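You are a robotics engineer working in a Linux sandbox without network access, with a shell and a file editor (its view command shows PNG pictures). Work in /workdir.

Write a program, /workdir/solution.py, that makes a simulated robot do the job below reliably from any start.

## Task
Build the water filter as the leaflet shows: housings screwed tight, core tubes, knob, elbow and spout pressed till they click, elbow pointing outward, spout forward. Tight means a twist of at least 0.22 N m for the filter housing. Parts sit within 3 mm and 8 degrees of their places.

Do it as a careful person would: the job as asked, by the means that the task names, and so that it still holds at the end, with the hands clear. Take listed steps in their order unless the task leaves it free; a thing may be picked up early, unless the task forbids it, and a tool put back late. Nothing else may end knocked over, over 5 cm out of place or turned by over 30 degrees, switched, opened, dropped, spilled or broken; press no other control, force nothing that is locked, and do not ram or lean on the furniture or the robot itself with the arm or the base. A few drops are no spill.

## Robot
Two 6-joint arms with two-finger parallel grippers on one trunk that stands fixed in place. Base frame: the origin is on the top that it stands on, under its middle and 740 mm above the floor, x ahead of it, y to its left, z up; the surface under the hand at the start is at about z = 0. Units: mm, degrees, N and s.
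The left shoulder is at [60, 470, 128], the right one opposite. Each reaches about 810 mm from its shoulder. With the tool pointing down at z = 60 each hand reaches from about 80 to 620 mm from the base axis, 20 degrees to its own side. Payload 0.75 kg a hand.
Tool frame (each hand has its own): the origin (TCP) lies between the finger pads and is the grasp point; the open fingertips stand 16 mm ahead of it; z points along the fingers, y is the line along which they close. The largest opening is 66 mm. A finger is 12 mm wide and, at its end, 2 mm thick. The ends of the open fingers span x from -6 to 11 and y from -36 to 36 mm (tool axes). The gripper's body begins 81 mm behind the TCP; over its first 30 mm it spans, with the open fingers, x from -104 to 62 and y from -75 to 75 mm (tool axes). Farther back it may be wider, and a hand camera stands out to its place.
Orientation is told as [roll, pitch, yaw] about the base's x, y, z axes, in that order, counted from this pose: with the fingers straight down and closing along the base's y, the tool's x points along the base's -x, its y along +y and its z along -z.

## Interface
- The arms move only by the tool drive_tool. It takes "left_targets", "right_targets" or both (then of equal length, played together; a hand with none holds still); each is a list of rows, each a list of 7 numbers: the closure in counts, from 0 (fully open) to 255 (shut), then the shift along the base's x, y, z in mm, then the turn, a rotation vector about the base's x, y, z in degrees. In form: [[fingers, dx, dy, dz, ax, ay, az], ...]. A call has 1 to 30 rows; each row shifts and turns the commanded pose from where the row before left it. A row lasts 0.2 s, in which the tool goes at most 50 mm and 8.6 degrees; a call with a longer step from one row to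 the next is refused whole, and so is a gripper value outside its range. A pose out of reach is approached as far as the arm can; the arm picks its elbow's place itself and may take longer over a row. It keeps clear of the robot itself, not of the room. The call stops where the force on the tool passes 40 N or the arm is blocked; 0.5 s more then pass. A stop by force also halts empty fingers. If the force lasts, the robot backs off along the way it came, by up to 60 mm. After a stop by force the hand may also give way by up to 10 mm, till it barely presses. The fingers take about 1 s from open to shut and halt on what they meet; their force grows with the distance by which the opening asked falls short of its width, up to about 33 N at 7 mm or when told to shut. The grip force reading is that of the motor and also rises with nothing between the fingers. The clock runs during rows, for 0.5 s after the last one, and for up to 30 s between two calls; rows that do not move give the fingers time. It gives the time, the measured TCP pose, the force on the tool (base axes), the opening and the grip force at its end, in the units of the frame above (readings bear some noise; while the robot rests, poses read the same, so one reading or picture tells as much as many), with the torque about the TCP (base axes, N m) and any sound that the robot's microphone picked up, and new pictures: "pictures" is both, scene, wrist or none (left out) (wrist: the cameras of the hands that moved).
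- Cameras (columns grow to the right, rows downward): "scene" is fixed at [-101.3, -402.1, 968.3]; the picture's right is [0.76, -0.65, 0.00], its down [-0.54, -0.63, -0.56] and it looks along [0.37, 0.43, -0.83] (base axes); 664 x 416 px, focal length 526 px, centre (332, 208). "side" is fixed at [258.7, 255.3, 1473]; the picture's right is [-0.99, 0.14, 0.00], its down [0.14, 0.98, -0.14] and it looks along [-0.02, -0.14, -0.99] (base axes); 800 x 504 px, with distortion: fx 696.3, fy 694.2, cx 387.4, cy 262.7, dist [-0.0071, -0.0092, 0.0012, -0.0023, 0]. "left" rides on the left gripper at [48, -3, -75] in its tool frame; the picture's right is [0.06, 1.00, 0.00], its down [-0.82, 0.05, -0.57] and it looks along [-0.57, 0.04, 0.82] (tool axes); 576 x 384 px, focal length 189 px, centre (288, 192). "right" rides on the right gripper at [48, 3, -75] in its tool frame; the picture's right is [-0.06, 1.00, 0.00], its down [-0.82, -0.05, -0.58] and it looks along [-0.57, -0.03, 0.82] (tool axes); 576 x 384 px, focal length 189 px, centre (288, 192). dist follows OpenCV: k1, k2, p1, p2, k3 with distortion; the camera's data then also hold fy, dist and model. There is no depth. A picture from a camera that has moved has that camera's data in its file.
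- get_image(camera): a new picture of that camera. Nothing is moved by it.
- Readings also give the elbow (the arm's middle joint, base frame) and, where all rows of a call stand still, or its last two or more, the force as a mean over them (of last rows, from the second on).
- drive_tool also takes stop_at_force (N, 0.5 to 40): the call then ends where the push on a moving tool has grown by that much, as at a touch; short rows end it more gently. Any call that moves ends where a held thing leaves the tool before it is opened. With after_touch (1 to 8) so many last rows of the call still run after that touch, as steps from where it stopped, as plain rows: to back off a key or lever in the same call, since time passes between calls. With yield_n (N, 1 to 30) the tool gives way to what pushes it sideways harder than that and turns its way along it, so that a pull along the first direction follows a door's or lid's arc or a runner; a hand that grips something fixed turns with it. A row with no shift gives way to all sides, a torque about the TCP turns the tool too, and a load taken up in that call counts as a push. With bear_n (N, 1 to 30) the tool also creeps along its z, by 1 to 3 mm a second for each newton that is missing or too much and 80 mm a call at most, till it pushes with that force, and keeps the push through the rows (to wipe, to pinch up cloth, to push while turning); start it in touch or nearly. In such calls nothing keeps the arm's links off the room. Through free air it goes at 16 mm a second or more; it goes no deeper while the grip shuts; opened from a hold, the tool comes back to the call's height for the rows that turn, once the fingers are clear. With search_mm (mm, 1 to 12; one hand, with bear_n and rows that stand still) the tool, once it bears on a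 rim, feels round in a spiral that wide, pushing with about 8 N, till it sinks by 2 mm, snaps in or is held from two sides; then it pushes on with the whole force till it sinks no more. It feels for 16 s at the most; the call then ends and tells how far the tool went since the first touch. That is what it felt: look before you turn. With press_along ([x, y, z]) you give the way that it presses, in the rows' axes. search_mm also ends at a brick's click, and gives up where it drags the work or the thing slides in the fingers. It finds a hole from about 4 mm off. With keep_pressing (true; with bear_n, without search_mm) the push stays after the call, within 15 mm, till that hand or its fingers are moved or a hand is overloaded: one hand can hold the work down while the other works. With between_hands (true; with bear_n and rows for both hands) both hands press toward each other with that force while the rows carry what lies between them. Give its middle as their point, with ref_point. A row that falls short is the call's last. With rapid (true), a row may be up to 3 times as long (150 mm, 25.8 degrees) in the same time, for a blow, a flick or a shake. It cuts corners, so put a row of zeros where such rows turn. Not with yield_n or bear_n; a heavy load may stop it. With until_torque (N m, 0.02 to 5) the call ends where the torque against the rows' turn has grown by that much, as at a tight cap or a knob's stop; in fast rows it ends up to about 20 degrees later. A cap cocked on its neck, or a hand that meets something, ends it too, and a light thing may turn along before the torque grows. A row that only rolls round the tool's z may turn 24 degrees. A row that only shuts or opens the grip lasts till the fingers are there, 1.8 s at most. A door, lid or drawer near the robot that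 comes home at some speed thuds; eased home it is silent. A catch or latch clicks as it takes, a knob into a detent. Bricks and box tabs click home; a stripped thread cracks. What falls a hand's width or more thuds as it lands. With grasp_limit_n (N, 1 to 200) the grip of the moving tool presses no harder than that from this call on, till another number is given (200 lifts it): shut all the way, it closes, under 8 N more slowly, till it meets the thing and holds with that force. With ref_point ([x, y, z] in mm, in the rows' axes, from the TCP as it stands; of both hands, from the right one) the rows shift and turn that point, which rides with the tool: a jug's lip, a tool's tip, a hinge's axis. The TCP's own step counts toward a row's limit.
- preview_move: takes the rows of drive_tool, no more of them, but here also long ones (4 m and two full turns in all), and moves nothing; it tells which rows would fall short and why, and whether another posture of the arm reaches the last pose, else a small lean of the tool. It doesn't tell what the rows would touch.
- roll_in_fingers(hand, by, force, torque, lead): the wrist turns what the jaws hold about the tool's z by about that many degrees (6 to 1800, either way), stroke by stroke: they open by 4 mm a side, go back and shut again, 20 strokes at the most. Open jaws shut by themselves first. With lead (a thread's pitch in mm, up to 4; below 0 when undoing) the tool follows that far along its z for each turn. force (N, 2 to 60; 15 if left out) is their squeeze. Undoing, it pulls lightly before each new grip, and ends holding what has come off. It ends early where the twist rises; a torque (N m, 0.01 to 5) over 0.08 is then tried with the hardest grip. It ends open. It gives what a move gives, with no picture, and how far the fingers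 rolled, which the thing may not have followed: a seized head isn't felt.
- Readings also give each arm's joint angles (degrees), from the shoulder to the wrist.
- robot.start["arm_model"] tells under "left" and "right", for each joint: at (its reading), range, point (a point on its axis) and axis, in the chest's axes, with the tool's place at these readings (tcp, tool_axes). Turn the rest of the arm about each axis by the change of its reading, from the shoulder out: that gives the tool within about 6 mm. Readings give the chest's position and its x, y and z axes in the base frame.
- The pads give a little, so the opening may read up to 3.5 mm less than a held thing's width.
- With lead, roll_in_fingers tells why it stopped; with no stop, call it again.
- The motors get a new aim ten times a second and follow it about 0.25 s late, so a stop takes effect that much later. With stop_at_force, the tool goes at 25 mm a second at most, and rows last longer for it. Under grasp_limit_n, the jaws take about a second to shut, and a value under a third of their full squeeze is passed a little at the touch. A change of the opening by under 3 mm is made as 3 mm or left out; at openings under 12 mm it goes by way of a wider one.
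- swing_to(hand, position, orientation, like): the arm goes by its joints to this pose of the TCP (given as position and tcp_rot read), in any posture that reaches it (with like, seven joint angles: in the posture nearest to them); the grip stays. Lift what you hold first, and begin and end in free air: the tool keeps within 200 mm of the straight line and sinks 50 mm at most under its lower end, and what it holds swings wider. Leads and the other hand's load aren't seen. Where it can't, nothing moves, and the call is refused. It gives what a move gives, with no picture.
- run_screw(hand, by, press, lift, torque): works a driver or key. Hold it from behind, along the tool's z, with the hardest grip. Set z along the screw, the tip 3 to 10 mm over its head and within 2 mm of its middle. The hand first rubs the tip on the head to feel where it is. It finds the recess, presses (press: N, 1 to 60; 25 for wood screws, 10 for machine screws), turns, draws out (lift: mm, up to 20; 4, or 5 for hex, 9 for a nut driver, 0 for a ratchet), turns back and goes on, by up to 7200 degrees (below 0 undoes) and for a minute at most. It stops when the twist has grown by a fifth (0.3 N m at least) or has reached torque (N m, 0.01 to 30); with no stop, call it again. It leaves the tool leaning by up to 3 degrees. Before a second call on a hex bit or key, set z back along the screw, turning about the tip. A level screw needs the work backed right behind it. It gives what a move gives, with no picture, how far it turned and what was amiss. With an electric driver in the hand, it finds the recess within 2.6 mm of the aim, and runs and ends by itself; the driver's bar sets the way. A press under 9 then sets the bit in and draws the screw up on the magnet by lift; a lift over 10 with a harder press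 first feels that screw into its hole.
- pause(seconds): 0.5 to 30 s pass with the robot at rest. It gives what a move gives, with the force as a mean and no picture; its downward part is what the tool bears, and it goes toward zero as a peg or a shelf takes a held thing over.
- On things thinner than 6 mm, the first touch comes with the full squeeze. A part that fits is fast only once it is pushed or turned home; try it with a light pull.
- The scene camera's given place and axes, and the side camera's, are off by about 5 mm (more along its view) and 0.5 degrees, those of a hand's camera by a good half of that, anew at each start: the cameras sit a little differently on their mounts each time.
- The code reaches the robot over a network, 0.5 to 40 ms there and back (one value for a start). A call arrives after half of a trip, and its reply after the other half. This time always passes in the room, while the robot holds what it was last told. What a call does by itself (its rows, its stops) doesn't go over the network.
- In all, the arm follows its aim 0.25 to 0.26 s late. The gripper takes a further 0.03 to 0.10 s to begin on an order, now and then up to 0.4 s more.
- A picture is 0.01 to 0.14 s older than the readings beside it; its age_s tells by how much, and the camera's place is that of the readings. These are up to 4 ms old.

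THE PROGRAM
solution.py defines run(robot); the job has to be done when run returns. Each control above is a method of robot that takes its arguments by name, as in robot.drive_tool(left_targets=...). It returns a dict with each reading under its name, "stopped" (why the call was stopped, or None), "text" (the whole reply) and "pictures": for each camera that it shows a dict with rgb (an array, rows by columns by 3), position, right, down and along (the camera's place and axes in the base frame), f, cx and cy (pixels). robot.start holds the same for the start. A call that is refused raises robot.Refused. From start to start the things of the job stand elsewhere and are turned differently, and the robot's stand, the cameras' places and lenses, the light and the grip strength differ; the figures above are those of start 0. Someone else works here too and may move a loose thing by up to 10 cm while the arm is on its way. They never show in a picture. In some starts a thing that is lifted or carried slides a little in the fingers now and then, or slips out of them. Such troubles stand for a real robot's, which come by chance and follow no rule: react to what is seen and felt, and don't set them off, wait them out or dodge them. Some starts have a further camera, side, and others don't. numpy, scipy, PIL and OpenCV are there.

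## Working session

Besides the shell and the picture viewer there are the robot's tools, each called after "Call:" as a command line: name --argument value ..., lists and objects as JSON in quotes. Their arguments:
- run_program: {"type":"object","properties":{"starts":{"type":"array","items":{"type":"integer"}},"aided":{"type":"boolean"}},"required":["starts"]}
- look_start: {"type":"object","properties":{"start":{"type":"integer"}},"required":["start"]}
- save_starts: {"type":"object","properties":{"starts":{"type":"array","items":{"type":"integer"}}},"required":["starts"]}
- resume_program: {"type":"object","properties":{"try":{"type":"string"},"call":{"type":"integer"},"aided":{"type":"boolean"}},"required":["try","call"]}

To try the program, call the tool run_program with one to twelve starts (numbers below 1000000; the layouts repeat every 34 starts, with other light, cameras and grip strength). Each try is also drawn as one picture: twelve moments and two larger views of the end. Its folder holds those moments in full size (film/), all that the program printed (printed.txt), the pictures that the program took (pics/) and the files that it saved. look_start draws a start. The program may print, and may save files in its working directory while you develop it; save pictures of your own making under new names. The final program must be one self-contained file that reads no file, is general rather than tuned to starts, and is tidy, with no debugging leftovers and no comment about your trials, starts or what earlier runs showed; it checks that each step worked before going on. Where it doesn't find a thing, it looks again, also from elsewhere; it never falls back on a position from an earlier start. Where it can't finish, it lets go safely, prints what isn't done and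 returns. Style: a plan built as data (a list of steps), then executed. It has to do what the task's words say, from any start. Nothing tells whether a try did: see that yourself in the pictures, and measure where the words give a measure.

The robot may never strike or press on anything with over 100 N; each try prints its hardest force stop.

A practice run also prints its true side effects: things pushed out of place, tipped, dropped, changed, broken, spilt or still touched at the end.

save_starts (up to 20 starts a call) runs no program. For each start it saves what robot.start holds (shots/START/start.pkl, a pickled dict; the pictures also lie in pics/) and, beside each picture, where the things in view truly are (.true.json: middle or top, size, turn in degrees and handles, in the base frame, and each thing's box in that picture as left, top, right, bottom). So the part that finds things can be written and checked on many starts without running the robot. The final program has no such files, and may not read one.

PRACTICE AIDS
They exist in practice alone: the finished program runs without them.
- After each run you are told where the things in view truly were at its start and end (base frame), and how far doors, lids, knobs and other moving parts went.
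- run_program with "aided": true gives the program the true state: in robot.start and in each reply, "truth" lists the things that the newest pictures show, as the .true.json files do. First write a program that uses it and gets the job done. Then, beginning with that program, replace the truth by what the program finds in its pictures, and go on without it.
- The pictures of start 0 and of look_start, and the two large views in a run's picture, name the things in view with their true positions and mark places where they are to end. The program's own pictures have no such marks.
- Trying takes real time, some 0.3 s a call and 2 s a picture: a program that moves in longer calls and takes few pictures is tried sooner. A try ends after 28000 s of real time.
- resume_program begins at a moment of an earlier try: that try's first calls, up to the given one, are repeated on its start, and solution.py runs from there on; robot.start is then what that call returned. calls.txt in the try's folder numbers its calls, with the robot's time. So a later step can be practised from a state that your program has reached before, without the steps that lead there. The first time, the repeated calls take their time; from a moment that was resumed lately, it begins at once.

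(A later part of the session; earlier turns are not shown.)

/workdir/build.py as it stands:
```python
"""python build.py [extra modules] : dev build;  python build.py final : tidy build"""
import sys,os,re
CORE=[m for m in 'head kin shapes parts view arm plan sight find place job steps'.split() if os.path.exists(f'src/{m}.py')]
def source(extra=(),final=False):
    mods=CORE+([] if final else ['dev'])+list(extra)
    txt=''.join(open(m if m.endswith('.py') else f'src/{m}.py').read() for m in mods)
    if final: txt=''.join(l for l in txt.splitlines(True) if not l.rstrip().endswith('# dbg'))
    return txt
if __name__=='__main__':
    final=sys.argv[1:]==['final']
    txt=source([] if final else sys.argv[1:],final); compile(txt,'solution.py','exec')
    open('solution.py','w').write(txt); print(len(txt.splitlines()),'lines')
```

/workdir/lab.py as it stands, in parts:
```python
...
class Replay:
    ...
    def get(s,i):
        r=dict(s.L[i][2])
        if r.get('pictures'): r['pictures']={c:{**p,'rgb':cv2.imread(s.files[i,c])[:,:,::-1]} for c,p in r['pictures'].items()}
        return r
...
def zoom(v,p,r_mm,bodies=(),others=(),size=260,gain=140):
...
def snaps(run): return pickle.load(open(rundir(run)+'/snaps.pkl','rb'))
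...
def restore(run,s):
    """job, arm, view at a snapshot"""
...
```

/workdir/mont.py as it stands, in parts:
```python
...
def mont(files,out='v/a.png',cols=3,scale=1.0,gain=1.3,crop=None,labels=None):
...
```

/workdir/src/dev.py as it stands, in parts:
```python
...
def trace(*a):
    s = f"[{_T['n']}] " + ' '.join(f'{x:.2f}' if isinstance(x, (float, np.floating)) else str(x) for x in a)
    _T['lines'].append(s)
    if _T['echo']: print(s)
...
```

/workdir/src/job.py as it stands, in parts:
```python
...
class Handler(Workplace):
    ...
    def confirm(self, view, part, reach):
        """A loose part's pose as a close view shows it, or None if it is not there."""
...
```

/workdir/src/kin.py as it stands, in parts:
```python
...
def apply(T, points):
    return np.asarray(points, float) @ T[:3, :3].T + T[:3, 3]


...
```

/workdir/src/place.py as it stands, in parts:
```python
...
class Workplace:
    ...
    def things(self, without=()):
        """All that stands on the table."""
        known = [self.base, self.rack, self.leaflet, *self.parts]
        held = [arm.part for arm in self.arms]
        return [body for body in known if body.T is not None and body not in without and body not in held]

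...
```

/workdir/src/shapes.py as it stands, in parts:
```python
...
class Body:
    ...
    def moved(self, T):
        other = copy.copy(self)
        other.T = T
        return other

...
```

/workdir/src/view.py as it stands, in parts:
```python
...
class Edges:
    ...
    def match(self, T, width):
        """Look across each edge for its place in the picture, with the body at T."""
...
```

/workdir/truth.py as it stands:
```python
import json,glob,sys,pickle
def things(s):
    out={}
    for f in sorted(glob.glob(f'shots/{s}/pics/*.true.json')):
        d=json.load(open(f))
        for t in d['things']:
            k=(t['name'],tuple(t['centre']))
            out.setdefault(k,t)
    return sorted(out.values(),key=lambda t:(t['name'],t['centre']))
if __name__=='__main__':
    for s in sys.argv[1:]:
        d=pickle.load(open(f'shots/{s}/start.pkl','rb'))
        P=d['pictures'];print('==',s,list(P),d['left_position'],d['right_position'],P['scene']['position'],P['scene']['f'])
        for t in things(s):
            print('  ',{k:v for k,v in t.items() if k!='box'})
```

```bash
cd /workdir && cat > t34.py <<'E'
import re,glob,numpy as np,sys
mov,st1,st2=[],[],[]
for f in glob.glob('runs/01[56]_*/trace.txt'):
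    prev=None;seq=[]
    for l in open(f):
        m=re.match(r'\[(\d+)\] sink \[(.*?)\] \[(.*?)\]',l)
        if m:
            d=np.array(m.group(2).split(),float);F=eval(m.group(3));seq.append((int(m.group(1)),d[2],F[2]))
        elif seq:
            nxt=l.split()[1]
            for a,b in zip(seq,seq[1:]):
                if a[1]-b[1]>1.2: mov.append(b[2])
            if len(seq)>1 and seq[-2][1]-seq[-1][1]<.6 and seq[-1][1]>.8: (st1 if nxt=='stood' else st2).append((seq[-1][2],f[5:16],seq[-1][0],round(seq[-1][1],1),nxt))
            seq=[]
print('moving',len(mov),np.percentile(mov,[1,10,50,90,99]))
print('stood',np.sort([s[0] for s in st1]))
for s in sorted(st2): print(s)
E
python t34.py | head -80; grep -h resync runs/016_start13/trace.txt | cut -c1-150 | head -40
```

```text
moving 383 [-4.7   -0.88   4.1    7.1   10.618]
stood [-0.8 -0.4  1.5  1.5  1.7  2.5  3.   3.2  3.3  3.4  3.5  4.1  4.3  5.1
  5.4  5.5  5.5  6.1  6.1  6.2  6.8  7.2  7.2  7.7  7.7  7.9  8.   8.5
  8.9  9.   9.1 10.  10.  10.3 10.7 11.1 11.2 11.2 11.3 11.4 11.6 11.7
 12.1 12.1 12.4 12.5 12.6 12.8 13.  13.1 13.2 13.5 13.7 14.  17.7]
(-4.4, '016_start13', 215, np.float64(10.3), 'rubbed')
(-3.5, '016_start30', 255, np.float64(4.0), 'rubbed')
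(-2.2, '015_start2/', 417, np.float64(1.9), 'rubbed')
(-1.5, '015_start6/', 576, np.float64(3.1), 'enter')
(-1.0, '015_start13', 226, np.float64(0.9), 'base')
(-0.6, '016_start30', 263, np.float64(7.0), 'base')
(-0.5, '015_start13', 72, np.float64(1.6), 'enter')
(-0.4, '015_start13', 462, np.float64(2.2), 'enter')
(-0.3, '016_start13', 224, np.float64(9.1), 'enter')
(0.0, '015_start6/', 211, np.float64(2.0), 'base')
(0.1, '015_start0/', 333, np.float64(2.0), 'rubbed')
(0.4, '015_start6/', 590, np.float64(3.9), 'rubbed')
(0.4, '016_start30', 248, np.float64(9.8), 'rubbed')
(0.5, '015_start9/', 288, np.float64(1.3), 'enter')
(0.6, '015_start13', 247, np.float64(0.8), 'enter')
(0.6, '016_start13', 218, np.float64(11.2), 'rubbed')
(0.7, '016_start2/', 80, np.float64(1.2), 'enter')
(0.8, '015_start6/', 444, np.float64(1.7), 'enter')
(1.1, '015_start0/', 76, np.float64(8.4), 'pressed')
(1.1, '015_start0/', 204, np.float64(2.1), 'base')
(1.1, '015_start6/', 440, np.float64(2.1), 'rubbed')
(1.2, '015_start10', 528, np.float64(1.0), 'enter')
(1.3, '016_start10', 416, np.float64(2.2), 'rubbed')
(1.6, '016_start10', 264, np.float64(4.1), 'rubbed')
(1.6, '016_start23', 71, np.float64(11.0), 'pressed')
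(1.8, '015_start6/', 594, np.float64(2.3), 'enter')
(1.9, '015_start13', 435, np.float64(9.8), 'rubbed')
(1.9, '016_start13', 423, np.float64(0.9), 'enter')
(2.0, '016_start10', 420, np.float64(1.9), 'enter')
(2.2, '015_start13', 252, np.float64(1.6), 'base')
(2.3, '015_start13', 418, np.float64(4.0), 'rubbed')
(2.3, '015_start2/', 100, np.float64(1.2), 'enter')
(2.3, '015_start6/', 68, np.float64(7.5), 'rubbed')
(2.4, '016_start10', 326, np.float64(1.5), 'enter')
(2.5, '016_start23', 308, np.float64(2.6), 'rubbed')
(2.6, '016_start13', 526, np.float64(1.8), 'enter')
(2.8, '016_start2/', 77, np.float64(5.4), 'rubbed')
(2.9, '015_start2/', 254, np.float64(1.3), 'base')
(3.0, '015_start13', 438, np.float64(6.8), 'rubbed')
(3.0, '016_start10', 271, np.float64(6.0), 'base')
(3.3, '015_start10', 345, np.float64(0.9), 'base')
(3.3, '015_start23', 141, np.float64(3.9), 'TOLD')
(3.3, '015_start30', 369, np.float64(1.5), 'enter')
(3.4, '015_start13', 442, np.float64(6.4), 'enter')
(3.4, '015_start2/', 69, np.float64(0.9), 'tamped')
(3.5, '016_start10', 268, np.float64(2.2), 'enter')
(3.6, '015_start10', 236, np.float64(2.3), 'TOLD')
(3.6, '016_start23', 139, np.float64(5.9), 'rubbed')
(3.8, '015_start9/', 146, np.float64(1.4), 'base')
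(3.8, '015_start9/', 187, np.float64(1.1), 'base')
(4.0, '015_start0/', 137, np.float64(4.1), 'TOLD')
(4.0, '015_start6/', 423, np.float64(3.0), 'enter')
(4.2, '016_start10', 225, np.float64(1.9), 'enter')
(4.3, '015_start30', 372, np.float64(4.1), 'base')
(4.4, '015_start10', 524, np.float64(2.1), 'rubbed')
(4.5, '015_start6/', 73, np.float64(1.9), 'enter')
(4.5, '015_start6/', 280, np.float64(1.6), 'enter')
(4.6, '016_start23', 59, np.float64(2.6), 'rubbed')
(4.7, '015_start9/', 281, np.float64(2.0), 'rubbed')
(4.8, '015_start9/', 120, np.float64(1.3), 'enter')
(4.8, '016_start2/', 246, np.float64(1.0), 'base')
(5.0, '015_start10', 282, np.float64(1.9), 'base')
(5.0, '015_start2/', 156, np.float64(2.8), 'enter')
(5.1, '015_start0/', 330, np.float64(2.1), 'rubbed')
(5.1, '015_start2/', 183, np.float64(1.8), 'base')
(5.2, '016_start10', 526, np.float64(3.4), 'rubbed')
(5.4, '015_start2/', 54, np.float64(1.0), 'enter')
(5.4, '016_start10', 97, np.float64(0.8), 'tamped')
(5.5, '015_start13', 561, np.float64(2.7), 'enter')
(5.5, '015_start2/', 220, np.float64(1.4), 'base')
(5.6, '015_start30', 306, np.float64(3.9), 'base')
(5.6, '015_start30', 517, np.float64(2.8), 'rubbed')
(5.7, '016_start10', 608, np.float64(1.6), 'enter')
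(5.8, '015_start30', 363, np.float64(9.6), 'rubbed')
(5.9, '015_start13', 140, np.float64(1.8), 'TOLD')
[29] resync right [-0.09 -2.11 -0.19] [-0.07  0.04  0.09 -0.06  0.04  0.01] [-0.06 -0.01 -0.07  0.02 -0.02 -0.3 ]
[46] resync left [0.09 0.01 0.9 ] [ 0.25 -0.15  0.02 -0.07  0.2   0.24] [-0.09 -0.02 -0.09 -0.03 -0.02 -0.02]
[64] resync left [0.69 0.03 1.28] [ 0.2  -0.49  0.4  -0.06  0.24  0.11] [-0.07  0.   -0.19 -0.02 -0.05 -0.12]
[80] resync left [-0.64  2.03 -9.83] [ 0.11 -1.2   1.2  -0.06 -1.11  0.04] [-0.04 -0.3   1.2   0.08 -0.83  0.05]
[104] resync left [0.09 0.11 0.8 ] [ 0.08 -0.13 -0.24 -0.18 -0.09  0.09] [0.01 0.12 0.05 0.04 0.22 0.16]
[122] resync left [ 0.1 -0.1  0. ] [-0.01 -0.11  0.01 -0.1  -0.19  0.02] [ 0.01  0.1   0.24  0.17 -0.01  0.05]
[146] resync left [-0.39 -0.    0.7 ] [ 0.3  -0.18 -0.37  0.18  0.21  0.06] [-0.02  0.1  -0.17  0.36  0.29 -0.19]
[167] resync right [ 0.  -0.2  0.7] [-0.01  0.02 -0.06  0.04  0.    0.1 ] [-0.14 -0.13 -0.24  0.06 -0.03 -0.09]
[187] resync right [0.2 0.2 1.8] [-0.05 -0.   -0.22  0.04  0.13  0.14] [-0.09 -0.13 -0.3   0.07  0.19 -0.02]
[205] resync right [-0.2  0.2  0.6] [-0.13 -0.06  0.02 -0.05  0.22 -0.09] [-0.07 -0.09 -0.31  0.02  0.16  0.17]
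[227] resync left [0.09 0.23 1.46] [ 0.16 -0.89 -0.31  0.09  0.16 -0.2 ] [-0.04 -0.03 -0.11  0.23  0.18  0.02]
[242] resync left [ 0.1 -0.1  0.4] [ 0.18 -0.02 -0.22  0.05  0.08 -0.08] [ 0.01  0.23 -0.04  0.11  0.16  0.05]
[260] resync left [0.2  0.01 0.41] [ 0.11  0.02 -0.45  0.04  0.19 -0.01] [ 0.04  0.51 -0.1   0.1   0.47  0.22]
[280] resync right [0.1 0.2 0.5] [-0.04 -0.08  0.45 -0.03  0.   -0.13] [-0.44 -0.14 -0.08  0.08 -0.24 -0.13]
[356] resync left [-0.31 -0.    0.92] [ 0.16 -0.19 -0.17 -0.01  0.23 -0.27] [-0.07  0.26 -0.27  0.07 -0.   -0.5 ]
[363] resync right [2.49 2.1  5.2 ] [-0.54  0.03 -0.14  0.21  0.21 -1.08] [-0.33  0.14 -0.16  1.04  0.08 -0.46]
[384] resync right [-0.41  0.4   0.39] [ 0.06 -0.06  0.   -0.47 -0.07 -0.05] [ 0.23  0.02 -0.1   0.19 -0.05  0.49]
[403] resync right [0.29 0.91 1.19] [ 0.03  0.18 -0.03  0.01  0.38 -0.05] [ 0.09  0.04 -0.19  0.38 -0.06  0.17]
[484] resync left [-0.2  -0.05  3.98] [ 0.14 -0.11 -0.65 -0.07  0.57 -0.16] [-0.16 -0.08 -0.74 -0.09  0.5  -0.4 ]
[581] resync right [0.8  0.7  5.19] [-0.14  0.18 -0.19  0.13  0.4  -0.64] [-0.27  0.32 -0.71 -0.01  0.11 -1.14]
[614] resync left [ 0.1  -0.88  1.31] [ 0.11 -0.04 -0.3  -0.23  0.32  0.18] [ 0.    0.18 -0.41 -0.1   0.23  0.2 ]
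[645] resync right [ 0.6 -0.1  0.4] [-0.1   0.14 -0.23 -0.15  0.25 -0.06] [-0.06  0.24 -0.36  0.11  0.18  0.21]
[668] resync left [ 0.99 -0.4   1.11] [ 0.15 -0.07 -0.22 -0.25 -0.07  0.35] [-0.09  0.03  0.01  0.01  0.09  0.41]
[686] resync left [ 0.1  -0.57  1.19] [ 0.01 -0.05 -0.14 -0.03 -0.03 -0.09] [-0.07  0.08  0.01  0.15  0.06 -0.19]
[707] resync right [ 1.29 -0.8  -3.79] [-0.09  0.13 -0.23 -0.18  0.32 -0.01] [-0.05  0.23 -0.38  0.04  0.21  0.23]
[725] resync right [0.8  0.91 3.68] [-0.42  1.09  0.39  0.19  0.41  0.01] [-0.31  0.92 -0.27  0.17  0.22  0.42]
[759] resync right [-0.1 -0.2  1.6] [ 0.1   0.05  0.07 -0.17  0.21  0.08] [ 0.01  0.15 -0.16  0.04  0.    0.07]
[762] resync right [-0.   0.1  0.3] [ 0.1   0.05  0.07 -0.17  0.21  0.08] [ 0.01  0.15 -0.16  0.04  0.    0.07]
[765] resync right [0.59 0.5  0.39] [ 0.1   0.05  0.07 -0.17  0.21  0.08] [ 0.01  0.15 -0.16  0.04  0.    0.07]
[768] resync right [-0.   0.1  0.2] [ 0.1   0.05  0.07 -0.17  0.21  0.08] [ 0.01  0.15 -0.16  0.04  0.    0.07]Exception ignored on flushing sys.stdout:
BrokenPipeError: [Errno 32] Broken pipe
```

```bash
cd /workdir && cat t28.py; cat > t35.py <<'E'
exec(open('lab.py').read())
ims=[];lab=[]
for run in ('016_start10','016_start30','016_start2','016_start23'):
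    seen={}
    for s in snaps(run):
        if s['tag']=='confirm' and s['parts'][s['part']][0] in sys.argv[1:]:
            n=s['parts'][s['part']][0];seen[n]=seen.get(n,0)+1
            if seen[n]!=1: continue
            j,arm,v=restore(run,s);p=j.parts[s['part']];T=j.confirm(v,p,s['reach']);p=p.moved(T)
            ims+=[zoom(v,apply(p.T,p.centre),p.reach*1.4,[],size=280),zoom(v,apply(p.T,p.centre),p.reach*1.4,[p],j.things([j.parts[s['part']]]),size=280)];lab+=[run[4:],str(s['n'])]
mont(ims,labels=lab,cols=6,scale=1,gain=1)
E
python t35.py strainer valve knob
```

```text
"""t28.py run/call ... : held zoom before / after see_held"""
exec(open('lab.py').read())
ims=[];lab=[]
for a in sys.argv[1:]:
    run,c=a.split('/');
    for s in snaps(run):
        if s['n']==int(c) and s['tag']=='held':
            j,arm,v=restore(run,s);p=arm.part;j.see_held(arm,v);b=p.moved(arm.T@arm.carried)
            ims+=[zoom(v,apply(b.T,(0,0,p.centre[2]*1.3)),p.reach*1.0,[b],j.things(),size=360)];lab+=[a[4:]+' '+_T['lines'][-1].split()[4]];break
mont(ims,labels=lab,cols=4,scale=1,gain=1)
```

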